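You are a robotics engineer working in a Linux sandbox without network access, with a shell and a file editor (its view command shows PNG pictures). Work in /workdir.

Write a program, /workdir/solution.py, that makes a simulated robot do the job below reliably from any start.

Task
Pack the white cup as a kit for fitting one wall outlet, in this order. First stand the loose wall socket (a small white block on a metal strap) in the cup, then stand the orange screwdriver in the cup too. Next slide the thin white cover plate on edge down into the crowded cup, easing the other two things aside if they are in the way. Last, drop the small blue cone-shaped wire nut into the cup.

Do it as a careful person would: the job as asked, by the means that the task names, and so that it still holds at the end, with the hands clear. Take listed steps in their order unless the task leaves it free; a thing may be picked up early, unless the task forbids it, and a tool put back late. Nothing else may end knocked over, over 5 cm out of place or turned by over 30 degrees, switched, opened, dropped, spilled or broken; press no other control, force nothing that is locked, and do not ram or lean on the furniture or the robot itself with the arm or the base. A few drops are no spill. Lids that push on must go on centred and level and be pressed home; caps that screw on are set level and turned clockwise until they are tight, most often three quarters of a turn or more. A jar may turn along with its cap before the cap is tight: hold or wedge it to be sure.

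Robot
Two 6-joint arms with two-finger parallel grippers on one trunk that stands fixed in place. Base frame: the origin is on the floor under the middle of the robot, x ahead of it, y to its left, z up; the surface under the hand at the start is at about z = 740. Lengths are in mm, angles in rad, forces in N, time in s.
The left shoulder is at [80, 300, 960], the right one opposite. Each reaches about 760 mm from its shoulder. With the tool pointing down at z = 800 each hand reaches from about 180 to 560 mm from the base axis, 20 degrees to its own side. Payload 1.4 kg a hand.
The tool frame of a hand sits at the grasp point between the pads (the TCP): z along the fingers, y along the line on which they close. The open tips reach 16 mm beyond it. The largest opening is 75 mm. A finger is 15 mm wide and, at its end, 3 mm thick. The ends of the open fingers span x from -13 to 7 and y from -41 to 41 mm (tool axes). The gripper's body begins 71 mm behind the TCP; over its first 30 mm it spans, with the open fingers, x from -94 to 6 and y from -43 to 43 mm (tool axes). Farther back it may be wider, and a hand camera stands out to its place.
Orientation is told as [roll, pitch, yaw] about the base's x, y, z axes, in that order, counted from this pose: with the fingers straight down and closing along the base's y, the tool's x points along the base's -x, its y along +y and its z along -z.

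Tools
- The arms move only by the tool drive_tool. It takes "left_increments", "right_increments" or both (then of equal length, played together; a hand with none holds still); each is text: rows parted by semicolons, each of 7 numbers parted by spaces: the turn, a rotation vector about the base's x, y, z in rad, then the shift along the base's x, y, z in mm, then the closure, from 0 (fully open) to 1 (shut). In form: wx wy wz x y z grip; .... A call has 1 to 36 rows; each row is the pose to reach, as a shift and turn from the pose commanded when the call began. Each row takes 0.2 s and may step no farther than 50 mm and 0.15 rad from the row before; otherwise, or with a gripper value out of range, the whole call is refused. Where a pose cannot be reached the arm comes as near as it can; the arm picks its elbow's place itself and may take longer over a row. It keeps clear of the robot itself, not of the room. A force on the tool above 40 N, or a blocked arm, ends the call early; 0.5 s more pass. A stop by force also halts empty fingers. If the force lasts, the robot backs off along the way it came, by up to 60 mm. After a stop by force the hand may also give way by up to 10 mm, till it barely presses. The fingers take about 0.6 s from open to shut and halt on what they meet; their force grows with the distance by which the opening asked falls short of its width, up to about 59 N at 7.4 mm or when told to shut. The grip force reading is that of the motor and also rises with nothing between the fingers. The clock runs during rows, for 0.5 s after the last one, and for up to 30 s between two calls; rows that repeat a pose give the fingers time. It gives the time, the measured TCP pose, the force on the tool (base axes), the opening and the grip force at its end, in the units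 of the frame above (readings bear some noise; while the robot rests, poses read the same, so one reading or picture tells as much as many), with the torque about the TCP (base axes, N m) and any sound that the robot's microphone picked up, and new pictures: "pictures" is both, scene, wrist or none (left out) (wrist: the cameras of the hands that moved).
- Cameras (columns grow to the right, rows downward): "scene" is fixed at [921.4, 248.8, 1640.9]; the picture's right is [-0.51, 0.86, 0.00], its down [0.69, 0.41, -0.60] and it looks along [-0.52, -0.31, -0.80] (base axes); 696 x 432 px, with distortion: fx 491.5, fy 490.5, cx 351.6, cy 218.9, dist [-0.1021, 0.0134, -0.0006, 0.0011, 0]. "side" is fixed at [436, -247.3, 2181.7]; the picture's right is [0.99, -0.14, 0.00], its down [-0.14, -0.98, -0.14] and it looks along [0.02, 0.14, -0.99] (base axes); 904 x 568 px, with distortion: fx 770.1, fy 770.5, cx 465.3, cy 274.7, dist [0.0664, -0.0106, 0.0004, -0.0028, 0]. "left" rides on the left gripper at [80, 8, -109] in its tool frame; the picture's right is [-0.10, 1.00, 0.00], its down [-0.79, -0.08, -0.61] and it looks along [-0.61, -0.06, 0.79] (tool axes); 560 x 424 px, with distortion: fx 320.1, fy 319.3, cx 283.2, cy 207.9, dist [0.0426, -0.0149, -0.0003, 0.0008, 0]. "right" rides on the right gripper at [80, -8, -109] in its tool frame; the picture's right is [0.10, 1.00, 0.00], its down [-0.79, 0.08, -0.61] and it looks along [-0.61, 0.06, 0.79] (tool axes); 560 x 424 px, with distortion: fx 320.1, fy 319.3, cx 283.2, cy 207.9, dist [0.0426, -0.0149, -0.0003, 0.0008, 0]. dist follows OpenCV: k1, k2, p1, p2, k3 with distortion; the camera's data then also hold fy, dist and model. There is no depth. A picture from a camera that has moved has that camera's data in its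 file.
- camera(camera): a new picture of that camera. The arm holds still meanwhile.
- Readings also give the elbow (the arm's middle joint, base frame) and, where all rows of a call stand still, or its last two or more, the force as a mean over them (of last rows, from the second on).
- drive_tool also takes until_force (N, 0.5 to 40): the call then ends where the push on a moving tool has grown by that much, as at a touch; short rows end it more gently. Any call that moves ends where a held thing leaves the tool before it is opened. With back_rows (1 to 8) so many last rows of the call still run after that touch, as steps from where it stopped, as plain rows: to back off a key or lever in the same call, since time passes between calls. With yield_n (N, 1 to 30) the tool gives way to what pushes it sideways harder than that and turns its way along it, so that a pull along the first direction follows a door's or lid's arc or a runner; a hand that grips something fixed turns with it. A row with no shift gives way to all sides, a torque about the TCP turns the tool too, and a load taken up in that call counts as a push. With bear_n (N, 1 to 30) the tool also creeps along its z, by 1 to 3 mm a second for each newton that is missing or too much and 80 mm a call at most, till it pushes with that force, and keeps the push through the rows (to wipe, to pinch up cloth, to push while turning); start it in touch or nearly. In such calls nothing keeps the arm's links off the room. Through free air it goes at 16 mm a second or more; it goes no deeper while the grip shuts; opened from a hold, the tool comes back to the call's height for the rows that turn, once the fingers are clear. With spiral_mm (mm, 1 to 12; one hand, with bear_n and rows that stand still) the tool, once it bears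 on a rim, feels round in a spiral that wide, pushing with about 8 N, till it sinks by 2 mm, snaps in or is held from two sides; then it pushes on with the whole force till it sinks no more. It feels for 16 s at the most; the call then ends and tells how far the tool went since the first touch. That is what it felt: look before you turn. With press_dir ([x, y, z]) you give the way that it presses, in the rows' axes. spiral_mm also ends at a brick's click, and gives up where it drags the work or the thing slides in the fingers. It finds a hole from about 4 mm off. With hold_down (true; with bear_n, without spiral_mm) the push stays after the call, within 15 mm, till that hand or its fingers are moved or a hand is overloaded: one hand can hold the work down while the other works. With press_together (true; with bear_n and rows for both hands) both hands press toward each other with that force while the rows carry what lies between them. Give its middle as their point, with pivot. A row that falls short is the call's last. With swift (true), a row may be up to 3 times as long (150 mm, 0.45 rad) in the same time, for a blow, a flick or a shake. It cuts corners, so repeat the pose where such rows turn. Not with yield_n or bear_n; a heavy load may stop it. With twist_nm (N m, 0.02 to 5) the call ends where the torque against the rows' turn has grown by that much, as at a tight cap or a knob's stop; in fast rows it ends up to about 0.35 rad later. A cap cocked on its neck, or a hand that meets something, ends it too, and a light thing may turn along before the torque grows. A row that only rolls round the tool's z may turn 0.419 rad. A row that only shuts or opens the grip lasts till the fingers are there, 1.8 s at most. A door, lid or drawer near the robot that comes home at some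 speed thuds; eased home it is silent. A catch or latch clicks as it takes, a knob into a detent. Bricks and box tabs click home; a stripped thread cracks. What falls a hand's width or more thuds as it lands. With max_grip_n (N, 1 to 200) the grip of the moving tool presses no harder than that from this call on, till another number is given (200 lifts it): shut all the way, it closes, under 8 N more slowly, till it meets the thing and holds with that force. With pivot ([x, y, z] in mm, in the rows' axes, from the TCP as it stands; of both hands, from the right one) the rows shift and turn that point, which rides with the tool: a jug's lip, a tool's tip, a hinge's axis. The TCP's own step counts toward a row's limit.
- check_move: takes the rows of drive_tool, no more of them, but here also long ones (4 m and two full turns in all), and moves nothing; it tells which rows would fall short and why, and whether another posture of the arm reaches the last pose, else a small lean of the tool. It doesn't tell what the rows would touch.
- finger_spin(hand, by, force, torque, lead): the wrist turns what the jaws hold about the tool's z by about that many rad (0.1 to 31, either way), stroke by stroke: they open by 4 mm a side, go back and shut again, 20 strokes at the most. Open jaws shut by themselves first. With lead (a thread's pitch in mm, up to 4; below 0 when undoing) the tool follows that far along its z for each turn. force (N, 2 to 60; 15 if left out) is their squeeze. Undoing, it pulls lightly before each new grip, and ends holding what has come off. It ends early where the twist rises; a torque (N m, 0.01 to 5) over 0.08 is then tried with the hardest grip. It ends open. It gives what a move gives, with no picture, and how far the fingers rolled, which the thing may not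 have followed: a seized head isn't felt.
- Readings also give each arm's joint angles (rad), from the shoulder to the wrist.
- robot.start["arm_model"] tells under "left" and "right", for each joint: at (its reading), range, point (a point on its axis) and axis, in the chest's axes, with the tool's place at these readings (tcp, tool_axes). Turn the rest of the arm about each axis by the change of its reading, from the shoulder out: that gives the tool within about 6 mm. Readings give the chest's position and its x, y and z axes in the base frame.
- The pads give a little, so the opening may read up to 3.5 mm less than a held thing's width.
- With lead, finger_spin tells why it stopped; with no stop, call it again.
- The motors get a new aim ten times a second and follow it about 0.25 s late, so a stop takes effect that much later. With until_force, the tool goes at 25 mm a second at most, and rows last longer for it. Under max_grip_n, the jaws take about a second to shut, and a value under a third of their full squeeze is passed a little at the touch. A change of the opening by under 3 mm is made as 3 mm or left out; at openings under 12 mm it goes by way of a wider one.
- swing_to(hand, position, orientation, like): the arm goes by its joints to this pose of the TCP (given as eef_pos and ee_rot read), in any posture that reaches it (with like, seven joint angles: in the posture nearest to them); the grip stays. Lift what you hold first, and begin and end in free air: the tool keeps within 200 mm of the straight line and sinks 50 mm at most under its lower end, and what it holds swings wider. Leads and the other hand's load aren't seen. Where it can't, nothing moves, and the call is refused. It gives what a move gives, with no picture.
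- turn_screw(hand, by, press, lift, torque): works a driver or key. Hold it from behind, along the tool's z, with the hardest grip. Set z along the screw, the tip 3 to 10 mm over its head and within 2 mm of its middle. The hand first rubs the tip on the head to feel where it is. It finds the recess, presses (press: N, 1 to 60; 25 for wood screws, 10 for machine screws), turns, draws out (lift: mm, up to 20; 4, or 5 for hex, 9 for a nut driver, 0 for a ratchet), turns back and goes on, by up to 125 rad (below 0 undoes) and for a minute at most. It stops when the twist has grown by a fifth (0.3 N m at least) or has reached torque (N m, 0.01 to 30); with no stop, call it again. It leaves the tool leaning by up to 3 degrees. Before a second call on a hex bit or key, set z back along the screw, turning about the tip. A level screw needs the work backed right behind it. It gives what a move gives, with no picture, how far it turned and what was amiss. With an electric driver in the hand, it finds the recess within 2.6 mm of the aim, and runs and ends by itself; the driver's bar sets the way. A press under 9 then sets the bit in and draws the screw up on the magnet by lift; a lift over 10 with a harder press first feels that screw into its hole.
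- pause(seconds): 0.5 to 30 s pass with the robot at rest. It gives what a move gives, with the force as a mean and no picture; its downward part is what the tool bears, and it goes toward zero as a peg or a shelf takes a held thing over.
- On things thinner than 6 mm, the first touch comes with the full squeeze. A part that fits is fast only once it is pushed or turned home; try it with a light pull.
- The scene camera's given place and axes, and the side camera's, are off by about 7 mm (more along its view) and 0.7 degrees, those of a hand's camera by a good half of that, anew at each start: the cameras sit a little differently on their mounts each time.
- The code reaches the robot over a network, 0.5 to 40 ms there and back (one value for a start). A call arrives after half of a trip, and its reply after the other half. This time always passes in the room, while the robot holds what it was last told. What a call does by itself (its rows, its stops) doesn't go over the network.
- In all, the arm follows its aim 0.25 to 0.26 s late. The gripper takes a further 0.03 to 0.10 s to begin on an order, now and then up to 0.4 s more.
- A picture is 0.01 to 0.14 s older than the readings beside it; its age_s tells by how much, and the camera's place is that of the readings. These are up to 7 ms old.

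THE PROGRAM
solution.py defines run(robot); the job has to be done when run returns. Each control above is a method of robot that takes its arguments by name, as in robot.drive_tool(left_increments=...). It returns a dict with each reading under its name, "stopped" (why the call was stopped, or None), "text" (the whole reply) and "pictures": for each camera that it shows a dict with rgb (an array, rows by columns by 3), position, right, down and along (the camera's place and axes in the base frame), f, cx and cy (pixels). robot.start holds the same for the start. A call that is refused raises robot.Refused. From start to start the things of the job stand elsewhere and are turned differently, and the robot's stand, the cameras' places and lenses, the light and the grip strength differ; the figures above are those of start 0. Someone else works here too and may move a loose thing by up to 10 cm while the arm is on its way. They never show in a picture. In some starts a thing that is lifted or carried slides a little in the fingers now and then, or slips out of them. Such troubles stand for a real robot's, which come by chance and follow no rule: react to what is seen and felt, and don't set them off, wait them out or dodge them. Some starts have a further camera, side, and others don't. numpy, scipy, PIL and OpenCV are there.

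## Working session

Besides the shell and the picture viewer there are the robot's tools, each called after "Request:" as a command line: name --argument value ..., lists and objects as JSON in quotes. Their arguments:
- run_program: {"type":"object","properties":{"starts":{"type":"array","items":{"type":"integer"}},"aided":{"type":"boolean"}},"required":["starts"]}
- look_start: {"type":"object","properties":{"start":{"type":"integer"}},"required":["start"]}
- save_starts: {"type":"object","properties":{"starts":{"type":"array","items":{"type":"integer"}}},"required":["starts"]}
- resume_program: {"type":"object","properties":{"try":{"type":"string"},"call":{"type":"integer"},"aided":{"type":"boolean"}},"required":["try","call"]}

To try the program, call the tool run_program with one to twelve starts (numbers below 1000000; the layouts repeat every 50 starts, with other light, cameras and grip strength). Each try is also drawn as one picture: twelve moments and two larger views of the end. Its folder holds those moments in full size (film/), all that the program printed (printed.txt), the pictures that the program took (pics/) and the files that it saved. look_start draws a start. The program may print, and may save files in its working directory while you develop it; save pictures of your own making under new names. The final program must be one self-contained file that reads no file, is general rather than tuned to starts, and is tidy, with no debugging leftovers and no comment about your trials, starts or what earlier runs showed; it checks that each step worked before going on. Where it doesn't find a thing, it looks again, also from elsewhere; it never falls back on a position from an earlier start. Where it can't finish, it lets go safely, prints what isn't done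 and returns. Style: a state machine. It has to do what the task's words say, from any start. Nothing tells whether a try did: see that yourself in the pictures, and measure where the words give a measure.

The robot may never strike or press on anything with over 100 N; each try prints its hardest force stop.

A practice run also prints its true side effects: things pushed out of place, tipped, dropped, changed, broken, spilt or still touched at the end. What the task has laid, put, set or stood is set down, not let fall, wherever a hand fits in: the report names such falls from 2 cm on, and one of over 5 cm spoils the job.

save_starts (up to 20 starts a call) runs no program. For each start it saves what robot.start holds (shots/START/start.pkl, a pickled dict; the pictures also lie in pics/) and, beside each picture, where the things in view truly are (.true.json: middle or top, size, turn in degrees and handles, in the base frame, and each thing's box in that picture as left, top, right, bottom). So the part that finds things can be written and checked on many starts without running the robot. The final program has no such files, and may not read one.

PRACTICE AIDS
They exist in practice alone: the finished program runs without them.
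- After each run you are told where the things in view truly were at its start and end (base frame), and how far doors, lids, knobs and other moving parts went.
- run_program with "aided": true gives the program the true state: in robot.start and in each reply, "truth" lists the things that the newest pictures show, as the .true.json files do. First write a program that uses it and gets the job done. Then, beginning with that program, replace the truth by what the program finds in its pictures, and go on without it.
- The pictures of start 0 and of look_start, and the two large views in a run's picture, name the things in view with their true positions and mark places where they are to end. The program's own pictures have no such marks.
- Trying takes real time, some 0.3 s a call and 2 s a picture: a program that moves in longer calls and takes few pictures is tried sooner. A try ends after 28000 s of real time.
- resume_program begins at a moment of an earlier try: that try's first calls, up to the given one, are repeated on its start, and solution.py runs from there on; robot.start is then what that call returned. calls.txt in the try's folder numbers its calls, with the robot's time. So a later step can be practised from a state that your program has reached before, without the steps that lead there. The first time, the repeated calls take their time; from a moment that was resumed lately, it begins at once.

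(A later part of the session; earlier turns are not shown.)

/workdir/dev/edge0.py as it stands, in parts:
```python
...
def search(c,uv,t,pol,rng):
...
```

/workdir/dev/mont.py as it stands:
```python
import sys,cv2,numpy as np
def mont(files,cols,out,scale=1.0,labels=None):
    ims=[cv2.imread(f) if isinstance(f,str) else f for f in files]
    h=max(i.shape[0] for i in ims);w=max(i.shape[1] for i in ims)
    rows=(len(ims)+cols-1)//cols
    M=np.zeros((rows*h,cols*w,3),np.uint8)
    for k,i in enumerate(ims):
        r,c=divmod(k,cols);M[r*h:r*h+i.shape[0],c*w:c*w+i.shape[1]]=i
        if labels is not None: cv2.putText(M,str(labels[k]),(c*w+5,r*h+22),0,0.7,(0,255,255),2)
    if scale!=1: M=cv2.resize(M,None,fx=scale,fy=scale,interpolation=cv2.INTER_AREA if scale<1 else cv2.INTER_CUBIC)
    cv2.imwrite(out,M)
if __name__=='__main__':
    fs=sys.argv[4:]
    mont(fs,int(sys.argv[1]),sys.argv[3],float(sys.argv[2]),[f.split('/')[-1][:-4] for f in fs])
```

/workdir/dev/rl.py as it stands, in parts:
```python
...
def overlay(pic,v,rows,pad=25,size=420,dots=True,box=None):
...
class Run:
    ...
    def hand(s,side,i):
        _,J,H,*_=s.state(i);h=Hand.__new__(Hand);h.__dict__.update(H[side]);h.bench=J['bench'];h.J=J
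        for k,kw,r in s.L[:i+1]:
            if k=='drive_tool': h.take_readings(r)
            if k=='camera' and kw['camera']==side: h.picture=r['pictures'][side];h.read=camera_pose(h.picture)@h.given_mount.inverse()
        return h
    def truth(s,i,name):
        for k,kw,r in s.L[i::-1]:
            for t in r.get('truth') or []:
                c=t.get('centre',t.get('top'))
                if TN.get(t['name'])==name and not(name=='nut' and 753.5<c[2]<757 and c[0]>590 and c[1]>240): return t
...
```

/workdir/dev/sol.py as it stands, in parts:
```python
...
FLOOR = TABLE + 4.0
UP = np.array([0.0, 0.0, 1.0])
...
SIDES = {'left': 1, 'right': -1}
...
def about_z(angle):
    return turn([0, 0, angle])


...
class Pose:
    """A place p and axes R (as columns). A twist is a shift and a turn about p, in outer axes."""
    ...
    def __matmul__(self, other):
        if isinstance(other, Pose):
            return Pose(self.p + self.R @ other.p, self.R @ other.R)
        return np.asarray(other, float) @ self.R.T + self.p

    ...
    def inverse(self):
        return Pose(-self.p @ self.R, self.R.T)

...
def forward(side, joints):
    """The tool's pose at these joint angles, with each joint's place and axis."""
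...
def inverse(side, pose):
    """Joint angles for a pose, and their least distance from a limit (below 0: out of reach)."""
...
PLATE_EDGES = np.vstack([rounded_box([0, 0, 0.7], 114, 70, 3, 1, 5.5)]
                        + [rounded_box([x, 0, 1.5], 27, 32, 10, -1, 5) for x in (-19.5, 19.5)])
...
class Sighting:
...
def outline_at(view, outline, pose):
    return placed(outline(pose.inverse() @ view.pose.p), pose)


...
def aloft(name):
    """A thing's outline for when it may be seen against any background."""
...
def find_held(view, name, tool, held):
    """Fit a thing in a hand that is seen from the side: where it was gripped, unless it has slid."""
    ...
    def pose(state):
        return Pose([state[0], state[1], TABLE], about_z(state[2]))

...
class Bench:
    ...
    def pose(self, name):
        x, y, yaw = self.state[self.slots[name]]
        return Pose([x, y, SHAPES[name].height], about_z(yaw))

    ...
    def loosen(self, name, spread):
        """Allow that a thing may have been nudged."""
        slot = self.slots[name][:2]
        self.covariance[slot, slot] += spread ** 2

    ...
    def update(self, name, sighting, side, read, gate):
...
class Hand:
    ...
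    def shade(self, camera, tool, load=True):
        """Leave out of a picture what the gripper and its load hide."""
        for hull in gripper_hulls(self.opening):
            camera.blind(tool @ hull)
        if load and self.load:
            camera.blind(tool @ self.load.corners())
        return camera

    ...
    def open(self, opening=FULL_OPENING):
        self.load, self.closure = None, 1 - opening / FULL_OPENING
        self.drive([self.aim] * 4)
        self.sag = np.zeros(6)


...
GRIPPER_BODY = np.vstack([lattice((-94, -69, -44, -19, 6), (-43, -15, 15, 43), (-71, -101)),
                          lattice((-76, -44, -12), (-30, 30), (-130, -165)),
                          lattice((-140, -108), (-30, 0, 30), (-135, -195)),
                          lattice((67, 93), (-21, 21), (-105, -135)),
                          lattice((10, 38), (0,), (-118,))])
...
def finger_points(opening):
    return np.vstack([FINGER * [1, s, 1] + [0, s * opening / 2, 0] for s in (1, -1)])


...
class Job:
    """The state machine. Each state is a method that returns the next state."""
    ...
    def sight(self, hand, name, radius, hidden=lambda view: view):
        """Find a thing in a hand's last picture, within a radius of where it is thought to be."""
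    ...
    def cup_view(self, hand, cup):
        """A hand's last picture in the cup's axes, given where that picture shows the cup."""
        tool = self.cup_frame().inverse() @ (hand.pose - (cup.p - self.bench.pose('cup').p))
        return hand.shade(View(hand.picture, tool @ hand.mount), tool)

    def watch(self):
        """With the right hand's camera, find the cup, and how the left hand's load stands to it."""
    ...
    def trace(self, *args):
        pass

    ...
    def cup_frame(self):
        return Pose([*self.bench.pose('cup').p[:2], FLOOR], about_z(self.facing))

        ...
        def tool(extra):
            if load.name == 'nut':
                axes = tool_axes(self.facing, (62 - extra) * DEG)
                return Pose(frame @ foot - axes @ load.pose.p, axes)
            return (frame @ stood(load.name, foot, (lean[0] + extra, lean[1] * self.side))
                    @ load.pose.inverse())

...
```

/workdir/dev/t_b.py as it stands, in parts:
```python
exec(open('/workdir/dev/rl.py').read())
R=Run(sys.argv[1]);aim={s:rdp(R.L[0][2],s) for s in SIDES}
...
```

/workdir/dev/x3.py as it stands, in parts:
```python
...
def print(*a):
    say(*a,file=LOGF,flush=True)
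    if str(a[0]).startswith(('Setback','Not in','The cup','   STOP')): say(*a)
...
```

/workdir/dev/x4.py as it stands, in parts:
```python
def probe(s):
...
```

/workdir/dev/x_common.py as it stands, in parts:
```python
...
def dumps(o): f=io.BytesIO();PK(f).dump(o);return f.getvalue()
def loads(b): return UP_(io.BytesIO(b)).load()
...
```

```bash
cd /workdir; cat > dev/t_body.py <<'E'
exec(open('/workdir/dev/rl.py').read())
D=pickle.load(open('/workdir/runs/024_start22/probe.pkl','rb'))
import collections
print(collections.Counter(re.sub(r'row \d+|short by.*','',(re.findall(r'\(row[^\n]*',t) or ['none'])[0]) for _,_,t in D))
rows=[]
for side,P,t in D:
    m=re.search(r"\(row (\d+): the arm would meet the robot's body; short by ([\d.]+)",t)
    if not m: continue
    k=int(m.group(1))-1;T=Pose(*P[k])+[float(m.group(2)),0,0]
    j=inverse(side,T)[0];_,pts,_=forward(side,j)
    parts={'body':GRIPPER_BODY[:40],'wrist':GRIPPER_BODY[40:52],'motor':GRIPPER_BODY[52:64],'cam':GRIPPER_BODY[64:],'fing':finger_points(75)}
    o={n:(T@p)[(T@p)[:,0].argmin()] for n,p in parts.items()}
    n=min(o,key=lambda n:o[n][0]);rows.append((side,n,o[n]*[1,SIDES[side],1],pts[4]*[1,SIDES[side],1],pts[3]*[1,SIDES[side],1],T.p))
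rows.sort(key=lambda r:r[2][1])
for r in rows[::2]: print(r[0][0],r[1],r[2].astype(int),'j4',r[3].astype(int),'j3',r[4].astype(int),'tcp',r[5].astype(int))
E
python3 dev/t_body.py
```

```text
Counter({"(: the arm would meet the robot's body; ": 187, 'none': 31, '(: joint 6 at its end (1 is at the shoulder); ': 2})
l motor [ 165 -169  875] j4 [ 247 -114  912] j3 [ 252 -124  985] tcp [266 -53 752]
l cam [ 163 -161  866] j4 [ 251 -123  971] j3 [ 259 -140 1043] tcp [293 -74 812]
r cam [ 162 -144  823] j4 [246 -80 918] j3 [249 -86 991] tcp [286  60 752]
r motor [ 114 -129  890] j4 [214 -98 892] j3 [ 219 -111  964] tcp [286  29 752]
r fing [ 167 -115  797] j4 [ 233 -100  913] j3 [ 235 -103  987] tcp [256  45 752]
r fing [ 167 -108  836] j4 [249 -47 922] j3 [239 -29 993] tcp [246  68 752]
r cam [ 143 -106  883] j4 [271 -26 892] j3 [270 -24 966] tcp [194  88 752]
r fing [167 -86 834] j4 [237 -13 922] j3 [225   8 991] tcp [243  38 752]
r fing [159 -81 762] j4 [210 -97 884] j3 [ 219 -120  954] tcp [243  -6 752]
l cam [158 -71 882] j4 [282 -13 920] j3 [281 -12 994] tcp [254 -36 752]
r cam [137 -62 939] j4 [270   6 958] j3 [ 271    5 1032] tcp [197  44 812]
r cam [163 -57 876] j4 [270  24 921] j3 [275  17 994] tcp [241 -19 752]
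r motor [142 -50 891] j4 [241 -31 919] j3 [243 -34 992] tcp [273   4 752]
l fing [162 -48 864] j4 [228 -48 983] j3 [ 219  -28 1053] tcp [225 -61 812]
r motor [161 -43 895] j4 [249   9 920] j3 [249   8 994] tcp [269 -37 752]
r fing [138 -35 894] j4 [237  -4 979] j3 [ 228   11 1050] tcp [228  44 812]
r fing [165 -33 829] j4 [255   0 923] j3 [251   6 997] tcp [253  -2 752]
r fing [166 -18 796] j4 [216 -28 922] j3 [207 -10 994] tcp [236  22 752]
r cam [156 -15 848] j4 [268 -62 923] j3 [258 -45 994] tcp [284  57 752]
r fing [166  -8 807] j4 [242  -3 917] j3 [243  -5 991] tcp [265 -38 752]
l cam [163  -4 864] j4 [291 -23 923] j3 [281  -9 995] tcp [280 -35 752]
l fing [166   5 813] j4 [247  11 922] j3 [239  23 994] tcp [222   7 752]
l cam [102  14 931] j4 [249  16 969] j3 [ 251   12 1042] tcp [179  16 812]
r motor [135  20 937] j4 [234  44 914] j3 [236  42 988] tcp [279 -79 752]
l cam [147  21 888] j4 [225 -57 977] j3 [ 210  -24 1042] tcp [ 224 -102  812]
r cam [159  27 857] j4 [256 127 916] j3 [265 119 989] tcp [ 212 -106  752]
r cam [161  33 852] j4 [282   9 923] j3 [273  20 995] tcp [292 -20 752]
l motor [130  37 941] j4 [222  86 948] j3 [ 229   77 1021] tcp [285 170 812]
l cam [123  43 892] j4 [205 -32 980] j3 [ 193   -4 1048] tcp [234 -50 812]
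l cam [ 85  52 898] j4 [192  96 981] j3 [ 188  102 1055] tcp [220  95 812]
l fing [166  54 810] j4 [242   7 913] j3 [246   1 986] tcp [225  65 752]
l cam [164  60 938] j4 [220 184 978] j3 [ 212  190 1051] tcp [233 142 812]
l cam [159  64 862] j4 [282  26 923] j3 [271  39 995] tcp [275  23 752]
l cam [120  65 882] j4 [269  42 895] j3 [278  31 968] tcp [175  50 752]
l cam [152  76 843] j4 [247   4 921] j3 [231  28 989] tcp [246 -23 752]
r cam [138  81 917] j4 [227 170 983] j3 [ 231  166 1057] tcp [ 221 -179  812]
r cam [138  86 911] j4 [227   2 982] j3 [ 215   23 1052] tcp [220  17 812]
r motor [162  89 943] j4 [234 160 917] j3 [229 164 991] tcp [ 268 -193  752]
r cam [164  99 869] j4 [227 172 973] j3 [ 234  167 1047] tcp [ 254 -225  812]
r fing [165 103 802] j4 [242 113 911] j3 [248 106 985] tcp [ 250 -176  752]
r cam [ 53 112 894] j4 [164 127 981] j3 [ 157  139 1053] tcp [ 195 -135  812]
l cam [156 121 858] j4 [295 125 917] j3 [293 126 991] tcp [250 122 752]
l fing [166 127 850] j4 [218 175 967] j3 [ 185  201 1028] tcp [236 103 812]
r fing [164 128 863] j4 [220  84 978] j3 [ 217   87 1052] tcp [ 229 -124  812]
l motor [153 131 890] j4 [214 216 895] j3 [214 216 969] tcp [254 302 752]
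r cam [130 144 920] j4 [221 232 983] j3 [ 215  235 1057] tcp [ 225 -226  812]
r cam [163 144 871] j4 [237 254 922] j3 [232 256 996] tcp [ 236 -233  752]
l cam [149 149 835] j4 [236  73 918] j3 [217  98 986] tcp [231  32 752]
r cam [163 153 808] j4 [259 155 913] j3 [231 175 978] tcp [ 319 -154  752]
r cam [146 155 875] j4 [229  98 975] j3 [ 203  129 1037] tcp [263 -57 812]
l fing [166 157 838] j4 [260 205 920] j3 [260 205 994] tcp [251 173 752]
l cam [157 165 816] j4 [255 142 916] j3 [226 165 980] tcp [306 133 752]
l cam [ 91 168 920] j4 [210 119 982] j3 [ 203  127 1055] tcp [214 144 812]
r cam [147 174 878] j4 [239 218 975] j3 [ 226  225 1048] tcp [ 272 -259  812]
l cam [155 176 869] j4 [238  74 923] j3 [230  84 996] tcp [225  83 752]
r cam [152 183 894] j4 [239 294 910] j3 [236 294 984] tcp [ 222 -231  752]
r fing [166 194 807] j4 [243 187 920] j3 [237 191 994] tcp [ 219 -163  752]
l cam [104 196 875] j4 [253 206 904] j3 [266 200 976] tcp [174 196 752]
r cam [147 199 879] j4 [261 101 894] j3 [279  84 964] tcp [ 206 -180  752]
r cam [ 88 202 976] j4 [ 177  267 1066] j3 [ 167  270 1140] tcp [ 191 -307  900]
l cam [165 210 852] j4 [261 287 923] j3 [246 288 996] tcp [269 291 752]
l cam [144 217 895] j4 [240 321 907] j3 [239 321 981] tcp [220 251 752]
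l cam [115 221 874] j4 [256 269 899] j3 [268 268 972] tcp [186 217 752]
l cam [159 225 831] j4 [268 205 920] j3 [238 219 986] tcp [301 195 752]
r cam [135 230 881] j4 [273 291 896] j3 [295 291 967] tcp [ 188 -254  752]
r cam [151 232 805] j4 [241 200 911] j3 [202 221 971] tcp [ 290 -159  752]
l cam [165 233 846] j4 [262 304 923] j3 [245 304 995] tcp [269 321 752]
r cam [ 72 234 989] j4 [ 185  269 1068] j3 [ 171  272 1141] tcp [ 194 -301  900]
r cam [  69  248 1026] j4 [ 185  319 1067] j3 [ 178  318 1141] tcp [ 169 -285  900]
l fing [112 251 942] j4 [ 159  242 1070] j3 [ 140  252 1141] tcp [182 237 900]
l cam [ 99 256 939] j4 [ 154  193 1054] j3 [ 122  229 1109] tcp [207 137 900]
l fing [164 257 817] j4 [261 287 908] j3 [275 286 980] tcp [211 236 752]
r fing [164 261 864] j4 [235 327 959] j3 [ 239  328 1033] tcp [ 225 -240  812]
l cam [ 102  264 1023] j4 [ 212  186 1068] j3 [ 206  190 1142] tcp [202 219 900]
l fing [166 265 834] j4 [251 318 923] j3 [264 320 996] tcp [236 322 752]
r cam [162 269 939] j4 [261 156 959] j3 [ 277  144 1030] tcp [ 209 -228  812]
l cam [147 278 795] j4 [226 238 906] j3 [184 253 966] tcp [270 177 752]
r fing [127 279 955] j4 [ 195  239 1066] j3 [ 195  239 1140] tcp [ 189 -281  900]
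r cam [115 282 879] j4 [262 314 892] j3 [284 315 963] tcp [ 176 -266  752]
r fing [162 297 875] j4 [246 279 980] j3 [ 254  278 1054] tcp [ 215 -289  812]
l fing [161 299 871] j4 [247 278 975] j3 [ 252  278 1049] tcp [215 320 812]
r fing [162 311 867] j4 [226 278 982] j3 [ 225  278 1056] tcp [ 223 -298  812]
r cam [146 315 794] j4 [214 260 906] j3 [178 269 970] tcp [ 244 -189  752]
r fing [162 316 876] j4 [250 305 979] j3 [ 260  305 1052] tcp [ 214 -322  812]
l cam [147 319 858] j4 [208 254 969] j3 [ 169  266 1031] tcp [257 205 812]
l cam [105 323 940] j4 [ 189  344 1053] j3 [ 146  329 1111] tcp [266 327 900]
l fing [167 330 814] j4 [260 403 882] j3 [286 416 950] tcp [213 301 752]
l cam [152 336 867] j4 [220 223 921] j3 [206 230 993] tcp [235 251 752]
l fing [165 347 839] j4 [248 281 921] j3 [261 279 994] tcp [243 311 752]
r cam [128 362 921] j4 [224 278 983] j3 [ 212  280 1056] tcp [ 220 -279  812]
l fing [166 373 842] j4 [224 279 918] j3 [226 278 992] tcp [231 322 752]
l cam [  88  386 1005] j4 [ 183  304 1071] j3 [ 166  303 1143] tcp [194 315 900]
l cam [111 456 962] j4 [ 172  377 1063] j3 [ 181  383 1136] tcp [191 325 900]
l motor [158 477 968] j4 [220 393 964] j3 [ 216  391 1038] tcp [262 325 812]
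```

```bash
cd /workdir; grep -n "" runs/023_start5/trace.txt | sed -n '/stand_screwdriver/,$p' | cut -d: -f2- | cut -c1-235 | grep -v "see " | head -90
```

```text
100   176s stand_screwdriver screwdriver
      #105 h13 foot [-30   5  17] mid [-19   5 119] cup err [2.1 3.3]  | scr [-27   1 116] t81 h[-17   2 171] b5 | soc [19 -5 51] t83
      #106 swept foot [-1  0 15] mid [  0   0 117] cup err [2.1 3.3]  | scr [ -7  -1 113] t86 h[ -3   0 169] b10 | soc [19 -5 51] t83
      #108 h14 foot [ -8 -22  15] mid [  5  17 108] cup err [2.1 3.3]  | scr [ -2  12 106] t79 h[ 10  35 156] b62 | soc [19 -5 51] t83
      #109 h-1 foot [ -7 -26   2] mid [ 6 18 93] cup err [2.1 3.3]  | scr [ 0 13 92] t79 h[ 11  39 141] b66 | soc [19 -5 51] t83
      #110 down foot [ -7 -26   4] mid [ 7 18 94] cup err [2.1 3.3]  | scr [ 0 13 92] t79 h[ 11  39 141] b66 | soc [19 -5 51] t83
113   195s inspect screwdriver
      #117 inspect 0.81/0.48 mid [ 9. 18. 91.] lean [10. 27.] cup err [2.6 3. ]  | scr [ 1 15 90] t76 h[ 13  42 138] b66 | soc [19 -5 51] t83
117   202s locate plate
119   206s choose plate
      #119 choose 0.98 ('right', array([-0.,  0., 13.]), 90) [371.  40. 743.]
119   206s approach plate
122   217s grasp plate
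      #131 at grasp off [ 0.1 -0.6 -7.7] z 7.7 [4.8, 5.7, -2.3]
      #133 at grasp off [ 0.3 -3.4 -2. ] z 2.0 [-7.0, -5.3, 1.3]
      #134 gripped 69.0 26.3
135   234s shift plate
      #139 shifted off [-0.3 -0.3 -0.6] z 0.6 [-2.9, -3.4, 0.2]
141   242s choose plate
      #141 choose 1.38 ('left', array([-55.,   0.,  17.]), 66) None
141   242s approach plate
144   254s grasp plate
      #149 at grasp off [ 2.3 -0.3 -7.4] z 7.7 [-2.6, 3.5, 1.1]
      #151 at grasp off [ 0.1  6.6 -0.9] z 0.8 [-2.7, 4.9, 0.5]
      #152 gripped 69.0 26.7
153   268s carry plate
156   276s align plate
      #158 watch 0.41/0.88 [ 4.9 -0.7 -6.2] [-1.1 -0.2 -1.2] mid [-18.1  -0.  184.1] lean 0.0 cup err [0.8 2.6]  | pla [-23   0 188] t90
      #161 hover foot [-24   0 128] mid [-23   0 185] cup err [0.8 2.6]  | pla [-29  -1 188] t90 | scr [ 1 15 90] t76 h[ 13  42 138] b66 | soc [19 -5 51] t83
161   283s slide_plate plate
      #165 h119 foot [ -9   3 120] mid [ -9  -7 176] cup err [0.8 2.6]  | pla [-15 -10 179] t91 | scr [ 1 15 90] t76 h[ 13  42 138] b66 | soc [19 -5 51] t83
      #166 h103 foot [ -8   4 105] mid [ -8  -6 161] cup err [0.8 2.6]  | pla [-13  -9 165] t91 | scr [ 1 15 90] t76 h[ 13  42 138] b66 | soc [19 -5 51] t83
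      #167 h75 foot [-9  1 78] mid [ -9   0 135] cup err [0.8 2.6]  | pla [-15  -1 138] t90 | scr [ 1 15 90] t76 h[ 14  42 138] b65 | soc [19 -5 51] t83
      #168 h48 foot [-7  2 49] mid [ -8   2 106] cup err [0.8 2.6]  | pla [-14  -1 108] t91 | scr [ 1 15 90] t76 h[ 14  42 138] b65 | soc [19 -5 51] t82
      #169 h25 foot [-5  1 29] mid [-7  0 86] cup err [-0.1  2.2]  | pla [-14  -1  89] t93 | scr [ 2 14 90] t72 h[ 16  42 138] b65 | soc [18 -5 51] t82
      #170 h2 foot [-1 -1 10] mid [-4 -1 67] cup err [-1.   1.8]  | pla [-12  -1  70] t93 | scr [ 4 14 90] t75 h[ 13  42 138] b71 | soc [18 -4 51] t84
170   298s ease_aside plate
Setback: something was in the way of the plate
171   300s recover plate
172   306s find_cup plate
      #177 watch 0.65/0.94 [-4.7  0.3  3.5] [ 1.5 -0.3 -0.8] mid [-171.6  -58.8  126.3] lean 29.0 cup err [-0.7  1.5]  | pla [-172  -57  130] t55
177   318s carry plate
180   326s align plate
      #182 watch 0.34/0.88 [ 5.6  0.1 -2.6] [-0.3 -1.4 -0.4] mid [-21.7   0.9 187.3] lean -1.2 cup err [0.6 1.8]  | pla [-27   1 192] t91
      #183 hover foot [-23   1 129] mid [-23   1 186] cup err [0.6 1.8]  | pla [-29   3 191] t90 | scr [ 4 14 90] t74 h[ 13  42 138] b71 | soc [18 -4 51] t84
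183   331s slide_plate plate
      #191 h119 foot [ -9   3 119] mid [ -9  -7 175] cup err [0.6 1.8]  | pla [-15  -9 181] t90 | scr [ 4 14 90] t74 h[ 13  42 138] b71 | soc [18 -4 51] t84
      #192 h103 foot [ -7   2 106] mid [ -7  -8 162] cup err [0.6 1.8]  | pla [-13  -9 168] t90 | scr [ 4 14 90] t74 h[ 13  42 138] b71 | soc [18 -4 51] t84
      #193 h75 foot [-9  0 78] mid [ -8   0 135] cup err [0.6 1.8]  | pla [-14  -1 140] t89 | scr [ 4 14 90] t74 h[ 13  42 138] b71 | soc [18 -4 51] t84
      #194 h48 foot [-7  0 52] mid [ -8   0 109] cup err [0.6 1.8]  | pla [-14  -1 114] t90 | scr [ 4 14 90] t74 h[ 13  42 138] b71 | soc [18 -4 51] t84
      #195 h25 foot [-5 -2 28] mid [-7 -2 85] cup err [0.6 1.8]  | pla [-13   1  90] t91 | scr [ 4 14 90] t74 h[ 13  42 138] b71 | soc [18 -4 51] t84
      #196 h2 foot [-1  0  8] mid [-4  0 65] cup err [0.6 1.8]  | pla [-10   0  70] t92 | scr [ 4 14 90] t75 h[ 13  42 138] b71 | soc [19 -4 51] t84
196   349s ease_aside plate
Setback: something was in the way of the plate
197   351s recover plate
198   357s find_cup plate
      #203 watch 0.66/0.97 [-2.   1.1  4.8] [ 1.6  1.  -0.2] mid [-174.5  -62.   124. ] lean 29.4 cup err [0.4 2.9]  | pla [-174  -59  127] t55
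203   369s carry plate
206   377s align plate
      #208 watch 0.38/0.86 [-1.3  0.4  2.8] [ 0.2 -1.5  1.5] mid [-26.9   0.4 191.5] lean -1.2 cup err [0.8 2. ]  | pla [-26   0 191] t91
      #212 hover foot [-24   0 127] mid [-24   0 184] cup err [0.8 2. ]  | pla [-24  -1 184] t89 | scr [ 5 14 90] t73 h[ 15  43 138] b70 | soc [19 -4 51] t84
212   384s slide_plate plate
      #216 h119 foot [ -8   4 120] mid [ -8  -7 176] cup err [0.8 2. ]  | pla [ -8  -7 176] t90 | scr [ 5 14 90] t73 h[ 15  43 138] b70 | soc [19 -4 51] t84
      #217 h103 foot [ -9   4 106] mid [ -9  -6 162] cup err [0.8 2. ]  | pla [ -8  -7 162] t90 | scr [ 5 14 90] t73 h[ 15  43 138] b70 | soc [19 -4 51] t84
      #218 h75 foot [-7  2 78] mid [ -8   2 135] cup err [0.8 2. ]  | pla [ -7   1 135] t90 | scr [ 5 14 90] t73 h[ 15  43 138] b70 | soc [19 -4 51] t84
      #219 h48 foot [-7  1 51] mid [ -8   1 108] cup err [-0.2  1.6]  | pla [ -9   0 108] t90 | scr [ 5 14 90] t73 h[ 15  41 138] b70 | soc [18 -4 51] t84
      #220 h25 foot [-6  1 27] mid [-8  1 84] cup err [-0.2  1.6]  | pla [-9  0 84] t92 | scr [ 5 14 90] t73 h[ 15  41 138] b70 | soc [18 -4 51] t84
      #221 h2 foot [-3  2  6] mid [-5  1 63] cup err [-2.4  1.7]  | pla [-9  0 62] t92 | scr [ 4 14 90] t75 h[ 12  42 138] b74 | soc [19 -4 51] t84
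      #222 down foot [-3  0  6] mid [-5  0 63] cup err [-2.4  1.7]  | pla [-9  0 62] t92 | scr [ 4 14 90] t75 h[ 12  42 138] b74 | soc [19 -4 51] t84
225   404s inspect plate
      #229 inspect 0.50/0.15 mid [-9.  2. 57.] lean [-7. -0.] cup err [0.9 1.8]  | pla [-12   0  57] t97 | scr [ 4 14 90] t74 h[ 12  42 138] b74 | soc [19 -4 51] t84
229   412s locate nut
231   414s choose nut
      #231 choose 1.40 ('left', array([ 9.,  0., 10.]), 125) None
231   414s approach nut
233   416s grasp nut
      #241 at grasp off [-2.5  0.5 -0.2] z 1.6 [-2.8, 1.7, 2.8]
      #242 gripped 19.1 16.3
243   427s carry nut
245   432s align nut
      #249 hover foot [-12 -15 145] mid [-12 -15 145] cup err [0.2 1.9]  | nut [-10 -15 148] t27 | pla [-12   0  57] t97 | scr [ 4 14 90] t74 h[ 12  42 138] b74 | soc [19 -4 51] t84
249   439s drop_nut nut
      #253 down foot [  3 -21 124] mid [  3 -21 124] cup err [0.2 1.9]  | nut [  4 -22 127] t27 | pla [-12   0  57] t97 | scr [ 4 14 90] t74 h[ 12  42 138] b74 | soc [19 -4 51] t84
256   447s inspect nut
      #260 inspect None cup err [0.6 4.6]  | nut [ 10 -28  13] t175 | pla [-12   0  57] t97 | scr [ 4 14 90] t74 h[ 12  42 138] b74 | soc [19 -4 51] t84
260   454s survey nut
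263   458s finish 
The cup is packed.
```

```bash
cd /workdir; cat > dev/t_w.py <<'E'
exec(open('/workdir/dev/rl.py').read())
ims=[]
for a in sys.argv[1:]:
    run,i=a.split(':');i=int(i);R=Run(run);l,r=R.hand('left',i),R.hand('right',i);J=l.J
    job=Job.__new__(Job);job.__dict__.update(J);job.left,job.right=l,r;r.bench=l.bench=job.bench;job.bench.loosen('cup',4)
    def tr(tag,h,seen,tool):
        view=l.shade(job.cup_view(r,cup[0]),tool,load=False);n=l.load.name
        print(a,'%.2f'%seen.score,seen.pose.p,'prior',(tool@l.load.pose).p)
        ims.append(overlay(r.picture,view,outline_at(view,aloft(n),seen.pose),30,420));ims.append(overlay(r.picture,view,outline_at(view,aloft(n),seen.pose),30,420,dots=False))
    job.trace=tr;r.shoot=lambda:None;cup=[None];o=job.sight
    def sg(*x): cup[0]=o(*x);return cup[0]
    job.sight=sg;job.watch()
mont(ims,4,'/workdir/dev/m1.png',1)
E
python3 dev/t_w.py 023_start5:158 023_start5:182 023_start5:208; grep -h "watch.*pla" runs/0*/trace.txt | cut -c1-200
```

```text
023_start5:158 0.41 [-18.5  -0.7 184.4] prior [-22.4   0.1 191. ]
023_start5:182 0.40 [-27.4   1.2 192. ] prior [-27.    0.8 189.2]
023_start5:208 0.38 [-26.7   0.7 191.4] prior [-25.3   0.3 189.1]
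      #163 watch 0.36/0.86 [ 2.3 -4.5 -3.8] [ 1.  -4.7  3.9] mid [ -6.1  -5.4 177.2] lean -4.8 cup err [-1.1 -0.2] yaw -74.0 | pla [ -5.7  -1.9 180. ] tilt 93 z [866.0, 981.0]
      #176 watch 0.51/0.84 [-0.1 -0.9 -6.9] [-3.2 -5.  -1.1] mid [-199.3  -65.2  127.7] lean 29.7 cup err [-3.6  0.1] yaw -71.0 | pla [-198.9  -64.3  130. ] tilt 55 z [826.0, 923.0]
      #181 watch 0.42/0.93 [ 0.7 -6.   3.5] [-1.2  0.2 -0.6] mid [ -9.1  -5.6 184.4] lean 0.2 cup err [-2.1  0.3] yaw -71.0 | pla [ -9.8   0.9 184. ] tilt 90 z [871.0, 985.0]
      #194 watch 0.49/0.86 [-2.8  2.  -0.5] [ 1.8  3.  -0.8] mid [-195.4  -63.1  126.5] lean 32.0 cup err [-2.3  0.2] yaw -65.0 | pla [-193.8  -63.7  130. ] tilt 52 z [828.0, 921.0]
      #199 watch 0.43/0.91 [ 2.4 -4.3  4.7] [ 0.2 -1.3 -0.2] mid [ -6.3  -3.2 187.2] lean -1.8 cup err [-1.3 -0.7] yaw -65.0 | pla [ -8.5   0.3 188. ] tilt 91 z [874.0, 990.0]
      #211 watch 0.53/0.84 [ 0.5 -3.2  5.2] [-1.3  1.8  2.2] mid [-191.5  -63.8  130.5] lean 34.0 cup err [-3.3  0.2] yaw -66.0 | pla [-192.9  -60.2  131. ] tilt 49 z [830.0, 920.0]
      #216 watch 0.47/0.87 [-2.9  1.4 -0.6] [2.1 0.  2.2] mid [-11.1   2.3 182.2] lean -0.2 cup err [-2.6  0. ] yaw -66.0 | pla [ -9.5   3.1 182. ] tilt 90 z [868.0, 985.0]
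      #229 watch 0.52/0.78 [-3.   1.5 -1.6] [-1.5  1.7  2.3] mid [-205.2  -60.9  131.5] lean 35.2 cup err [-2.7  0.4] yaw -68.0 | pla [-202.1  -61.2  134. ] tilt 47 z [834.0, 921.0]
      #234 watch 0.60/0.85 [-0.4 -2.5  4.8] [2.7 1.7 3.5] mid [ -9.5  -3.5 186.7] lean 1.5 cup err [-1.8  0.6] yaw -68.0 | pla [ -7.3  -0.4 186. ] tilt 89 z [871.0, 989.0]
      #247 watch 0.34/0.87 [-12.6   3.6  -9.3] [6.6 4.4 1. ] mid [-183.6    3.3  100.9] lean 28.3 cup err [-1.8  2.6] yaw -73.0 | pla [-169.2    3.8  112. ] tilt 42 z [815.0, 897.0]
      #252 watch 0.52/0.84 [-2.6  3.2 -0.5] [0.1 5.4 0.3] mid [-10.9   2.4 180.2] lean 5.3 cup err [-1.7  1.2] yaw -73.0 | pla [-10.8   3.7 180. ] tilt 85 z [867.0, 981.0]
      #267 watch 0.57/0.88 [-8.3  2.8 -4.6] [-1.8  2.  -2.2] mid [-196.6  -59.2  134.6] lean 38.8 cup err [-2.5 -0.2] yaw -75.0 | pla [-190.7  -60.5  140. ] tilt 41 z [844.0, 924.0]
      #273 watch 0.53/0.86 [ 1.7 -0.5  8.1] [ 1.1 -0.4  3.2] mid [ -6.5   0.8 189. ] lean 0.1 cup err [-2.1  0.2] yaw -75.0 | pla [ -7.6   0.6 190. ] tilt 90 z [876.0, 991.0]
      #287 watch 0.47/0.77 [-3.9 -2.3  0.6] [-4.2  2.2  0.7] mid [-199.2  -62.5  133.7] lean 40.1 cup err [-2.1 -0.1] yaw -75.0 | pla [-196.1  -57.   135. ] tilt 39 z [840.0, 918.0]
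      #292 watch 0.50/0.83 [0.5 4.6 2.8] [2.5 1.9 3.1] mid [ -8.4   1.8 183.5] lean 2.0 cup err [-1.4  0.4] yaw -75.0 | pla [ -8.2   2.5 184. ] tilt 89 z [869.0, 987.0]
      #304 watch 0.39/0.74 [-0.8 -2.   3.1] [-1.7 -0.9 -1.8] mid [-198.6  -61.6  137.9] lean 38.9 cup err [-2.5  0.4] yaw -71.0 | pla [-200.2  -57.4  137. ] tilt 37 z [843.0, 918.0]
      #309 watch 0.50/0.84 [-2.   0.9 -0.9] [1.9 0.6 0.1] mid [-11.   -0.8 180. ] lean 0.5 cup err [-2.1  0.6] yaw -71.0 | pla [-12.3  -1.  181. ] tilt 89 z [867.0, 983.0]
      #324 watch 0.49/0.83 [-7.2  0.2 -2.8] [-3.4  4.1  4.1] mid [-197.4  -58.6  136.4] lean 43.4 cup err [-1.3 -0.1] yaw -76.0 | pla [-191.3  -58.6  141. ] tilt 36 z [849.0, 921.0]
      #329 watch 0.43/0.86 [3.  2.2 8.3] [2.9 1.4 1.6] mid [ -6.1   1.3 190.9] lean 1.2 cup err [-0.6 -0.1] yaw -76.0 | pla [ -8.2  -0.7 190. ] tilt 90 z [875.0, 994.0]
      #345 watch 0.54/0.84 [-4.9  3.  -0.3] [ 0.2  0.6 -3.3] mid [-208.3  -56.2  132.9] lean 43.0 cup err [-1.5 -0.7] yaw -65.0 | pla [-198.6  -59.   139. ] tilt 35 z [848.0, 918.0]
      #350 watch 0.54/0.83 [ 1.8  0.  12.6] [ 3.7 -1.   2.4] mid [ -7.1  -3.2 192. ] lean -1.0 cup err [-1.1  0.2] yaw -65.0 | pla [ -7.   -1.3 193. ] tilt 90 z [878.0, 996.0]
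      #365 watch 0.00/0.00 [ 18.7 -19.6 -15.5] [ -6.8 -13.4   0. ] mid [-164.3  -86.9  143.5] lean 24.2 cup err [ 0.3 -0. ] yaw -71.0 | pla [-181.8  -64.9  160. ] tilt 44 z [861.0, 946.0]
      #371 watch 0.54/0.84 [ 0.3  1.4 -1.4] [0.1 0.6 0.4] mid [ -5.   -0.  180.8] lean 0.4 cup err [-1.4  0.6] yaw -71.0 | pla [ -6.3  -0.  182. ] tilt 89 z [868.0, 984.0]
      #144 watch 0.40/0.86 [ 1.9 -4.1 -5. ] [-0.6  1.2  1.3] mid [ -3.6  -4.8 177. ] lean 1.1 cup err [0.5 2.3] yaw -167.0 | pla [ -6.4  -2.8 179. ] tilt 89 z [866.0, 980.0]
      #158 watch 0.41/0.88 [ 4.9 -0.7 -6.2] [-1.1 -0.2 -1.2] mid [-18.1  -0.  184.1] lean 0.0 cup err [0.8 2.6]  | pla [-23   0 188] t90
      #177 watch 0.65/0.94 [-4.7  0.3  3.5] [ 1.5 -0.3 -0.8] mid [-171.6  -58.8  126.3] lean 29.0 cup err [-0.7  1.5]  | pla [-172  -57  130] t55
      #182 watch 0.34/0.88 [ 5.6  0.1 -2.6] [-0.3 -1.4 -0.4] mid [-21.7   0.9 187.3] lean -1.2 cup err [0.6 1.8]  | pla [-27   1 192] t91
      #203 watch 0.66/0.97 [-2.   1.1  4.8] [ 1.6  1.  -0.2] mid [-174.5  -62.   124. ] lean 29.4 cup err [0.4 2.9]  | pla [-174  -59  127] t55
      #208 watch 0.38/0.86 [-1.3  0.4  2.8] [ 0.2 -1.5  1.5] mid [-26.9   0.4 191.5] lean -1.2 cup err [0.8 2. ]  | pla [-26   0 191] t91
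```

View /workdir/dev/m1.png

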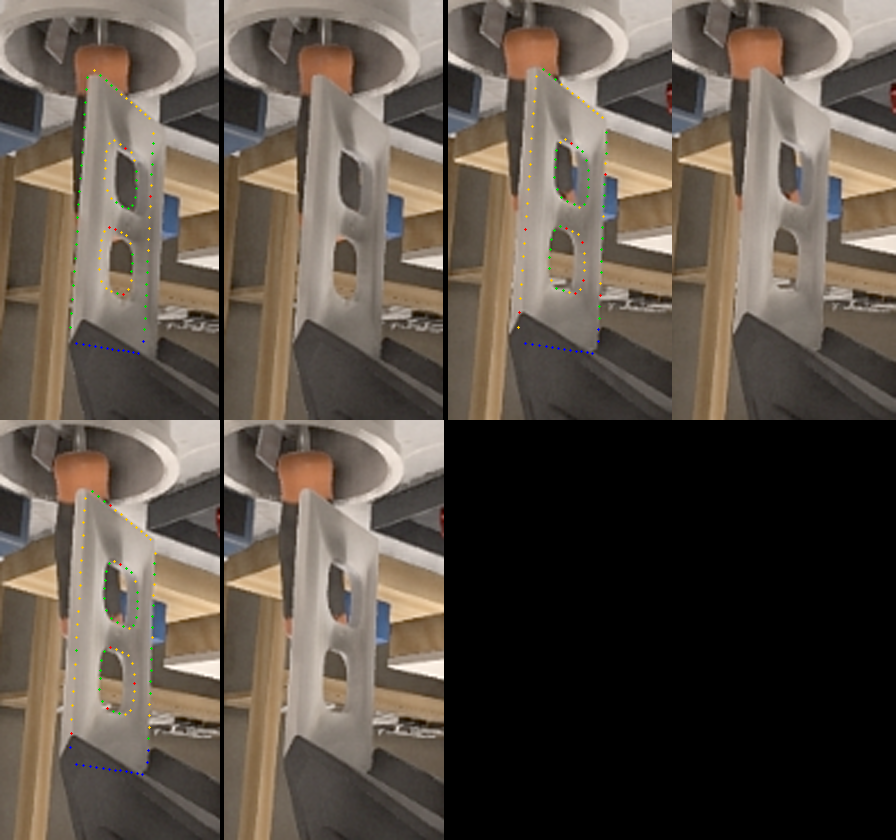

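```bash
cd /workdir; cat > dev/t_w2.py <<'E'
exec(open('/workdir/dev/rl.py').read())
import glob
C=[]
for f in sorted(glob.glob('/workdir/runs/0*/trace.txt')):
    run=f.split('/')[-2]
    idx=[int(l.split()[0][1:]) for l in open(f) if re.search(r'watch.*pla',l) and abs(float(re.search(r'mid \[ *([-\d.]+)',l).group(1)))<60]
    if not idx or run<'014': continue
    R=Run(run);off=min(k[0] for k in R.S)
    if off: continue
    for i in idx:
        l,r=R.hand('left',i),R.hand('right',i);J=l.J
        job=Job.__new__(Job);job.__dict__.update(J);job.left,job.right=l,r;r.bench=l.bench=job.bench;job.bench.loosen('cup',4)
        cup=job.sight(r,'cup',130,lambda v:l.shade(v,l.pose))
        if not cup: continue
        tool=job.cup_frame().inverse()@l.pose;view=l.shade(job.cup_view(r,cup),tool,load=False)
        c=R.truth(i,'cup');cp=c.get('top',c.get('centre'));F=Pose([*cp[:2],FLOOR],about_z(job.facing)).inverse();t=R.truth(i,'plate')
        view.fields={}
        C.append((run,i,view,tool,l.load.pose,F@t['centre'],t['tilt'],r.picture))
pickle.dump([tuple(dumps(x) for x in c) for c in C],open('/workdir/dev/pl.pkl','wb'));print(len(C))
E
python3 dev/t_w2.py; cat > dev/t_w3.py <<'E'
exec(open('/workdir/dev/rl.py').read())
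C=[tuple(loads(x) for x in c) for c in pickle.load(open('/workdir/dev/pl.pkl','rb'))]
def mk(zf,zb,hf,hb,k):
    def outline(eye):
        rows=PLATE_EDGES.copy();out=np.cross(rows[:,3:6],UP)*rows[:,6:7]
        seen=((eye-rows[:,:3])*out).sum(1)>0;hole=rows[:,6]<0
        if eye[2]<0: seen=~seen
        rows[:,2]=np.where(hole,np.where(seen,hb,hf),np.where(seen,zb,zf));rows[:,6]*=k
        return rows
    return outline
print('eye z',[round((c[3]@c[4]).inverse().__matmul__(c[2].pose.p)[2]) for c in C])
for par in [(.7,.7,1.5,1.5,.3),(1,-3,3,-3,.3),(1,-3,3,-1,.3),(1,-3,3,0,.3),(3,-3,3,-3,.3),(0,-3,3,0,.3),(2,-3,3,0,.3),(1,-3,3,0,.6),(1,-3,3,1,.6)]:
    o=mk(*par);aloft=lambda n:o;E=[]
    for run,i,view,tool,held,T,tilt,pic in C:
        s=find_held(view,'plate',tool,held);E.append([s.score,*(s.pose.p-T),90-math.degrees(-s.pose.R[0,0])-tilt])
    E=np.array(E);print(par,'score %.2f'%E[:,0].mean(),'err mean',E[:,1:].mean(0),'sd',E[:,1:].std(0),'x',E[:,1])
E
python3 dev/t_w3.py
```

```text
16
eye z [156, 194, 194, 194, 192, 190, 192, 192, 190, 192, 193, 193, 152, 142, 142, 142]
(0.7, 0.7, 1.5, 1.5, 0.3) score 0.46 err mean [ 0.1 -1.2 -0.7  0.2] sd [2.  1.8 1.4 1.3] x [ 2.7 -0.7  3.4 -2.2 -1.  -2.1  1.3 -3.   0.5 -0.8 -0.7  0.3  0.2  4.3 -0.6 -0.7]
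(1, -3, 3, -3, 0.3) score 0.62 err mean [-0.5 -0.4 -0.1 -0.4] sd [1.2 1.3 0.6 1. ] x [ 0.3  0.  -0.  -1.2 -1.5 -2.7  0.5 -3.5  0.  -1.3 -0.2 -0.1  1.1 -0.2  0.1 -0.1]
(1, -3, 3, -1, 0.3) score 0.56 err mean [-0.5 -0.3 -0.1 -0.5] sd [1.5 1.4 0.7 0.9] x [ 0.3 -0.1 -0.1 -1.4 -1.5 -2.8  0.7 -3.9 -0.1 -1.4 -0.1 -0.3  2.8 -0.1 -0.2 -0.1]
(1, -3, 3, 0, 0.3) score 0.56 err mean [-0.5 -0.3 -0.1 -0.4] sd [1.6 1.4 0.8 0.9] x [ 0.3 -0.2 -0.2 -1.5 -1.8 -2.9  0.6 -3.8 -0.3 -1.7 -0.3 -0.2  3.2 -0.6  2.  -0.3]
(3, -3, 3, -3, 0.3) score 0.62 err mean [ 0.5  0.2 -0.1 -0.3] sd [1.3 1.6 0.6 1. ] x [ 1.6  1.1  1.1 -0.1 -0.4 -1.8  1.5 -2.9  1.1 -0.   1.2  0.9  2.3  0.8  1.4  1.2]
(0, -3, 3, 0, 0.3) score 0.56 err mean [-0.9 -0.6 -0.2 -0.5] sd [1.8 1.4 0.8 0.9] x [-0.3 -0.9 -0.9 -2.2 -2.3 -3.4 -0.1 -4.4 -1.  -2.2 -1.  -0.8  3.2 -1.2  1.9  1. ]
(2, -3, 3, 0, 0.3) score 0.56 err mean [-0.1 -0.1  0.1 -0.3] sd [1.2 1.5 0.6 0.9] x [ 0.8  0.5  0.4 -0.7 -0.9 -2.4  1.3 -3.3  0.6 -1.   0.5  0.2  1.6  0.1  0.5  0.4]
(1, -3, 3, 0, 0.6) score 0.59 err mean [-0.8 -0.3 -0.4 -0.3] sd [1.2 1.4 1.3 0.8] x [ 0.2  0.1 -0.3 -1.5 -1.7 -2.7  0.7 -3.9 -0.2 -1.6 -0.1 -0.1  0.7 -0.8 -0.5 -0.2]
(1, -3, 3, 1, 0.6) score 0.60 err mean [-0.7 -0.3 -0.1 -0.3] sd [1.2 1.3 0.7 0.8] x [ 0.1 -0.  -0.4 -1.5 -1.7 -2.5  0.6 -3.8 -0.3 -1.5 -0.2 -0.1  0.6 -0.9  0.  -0.3]
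```

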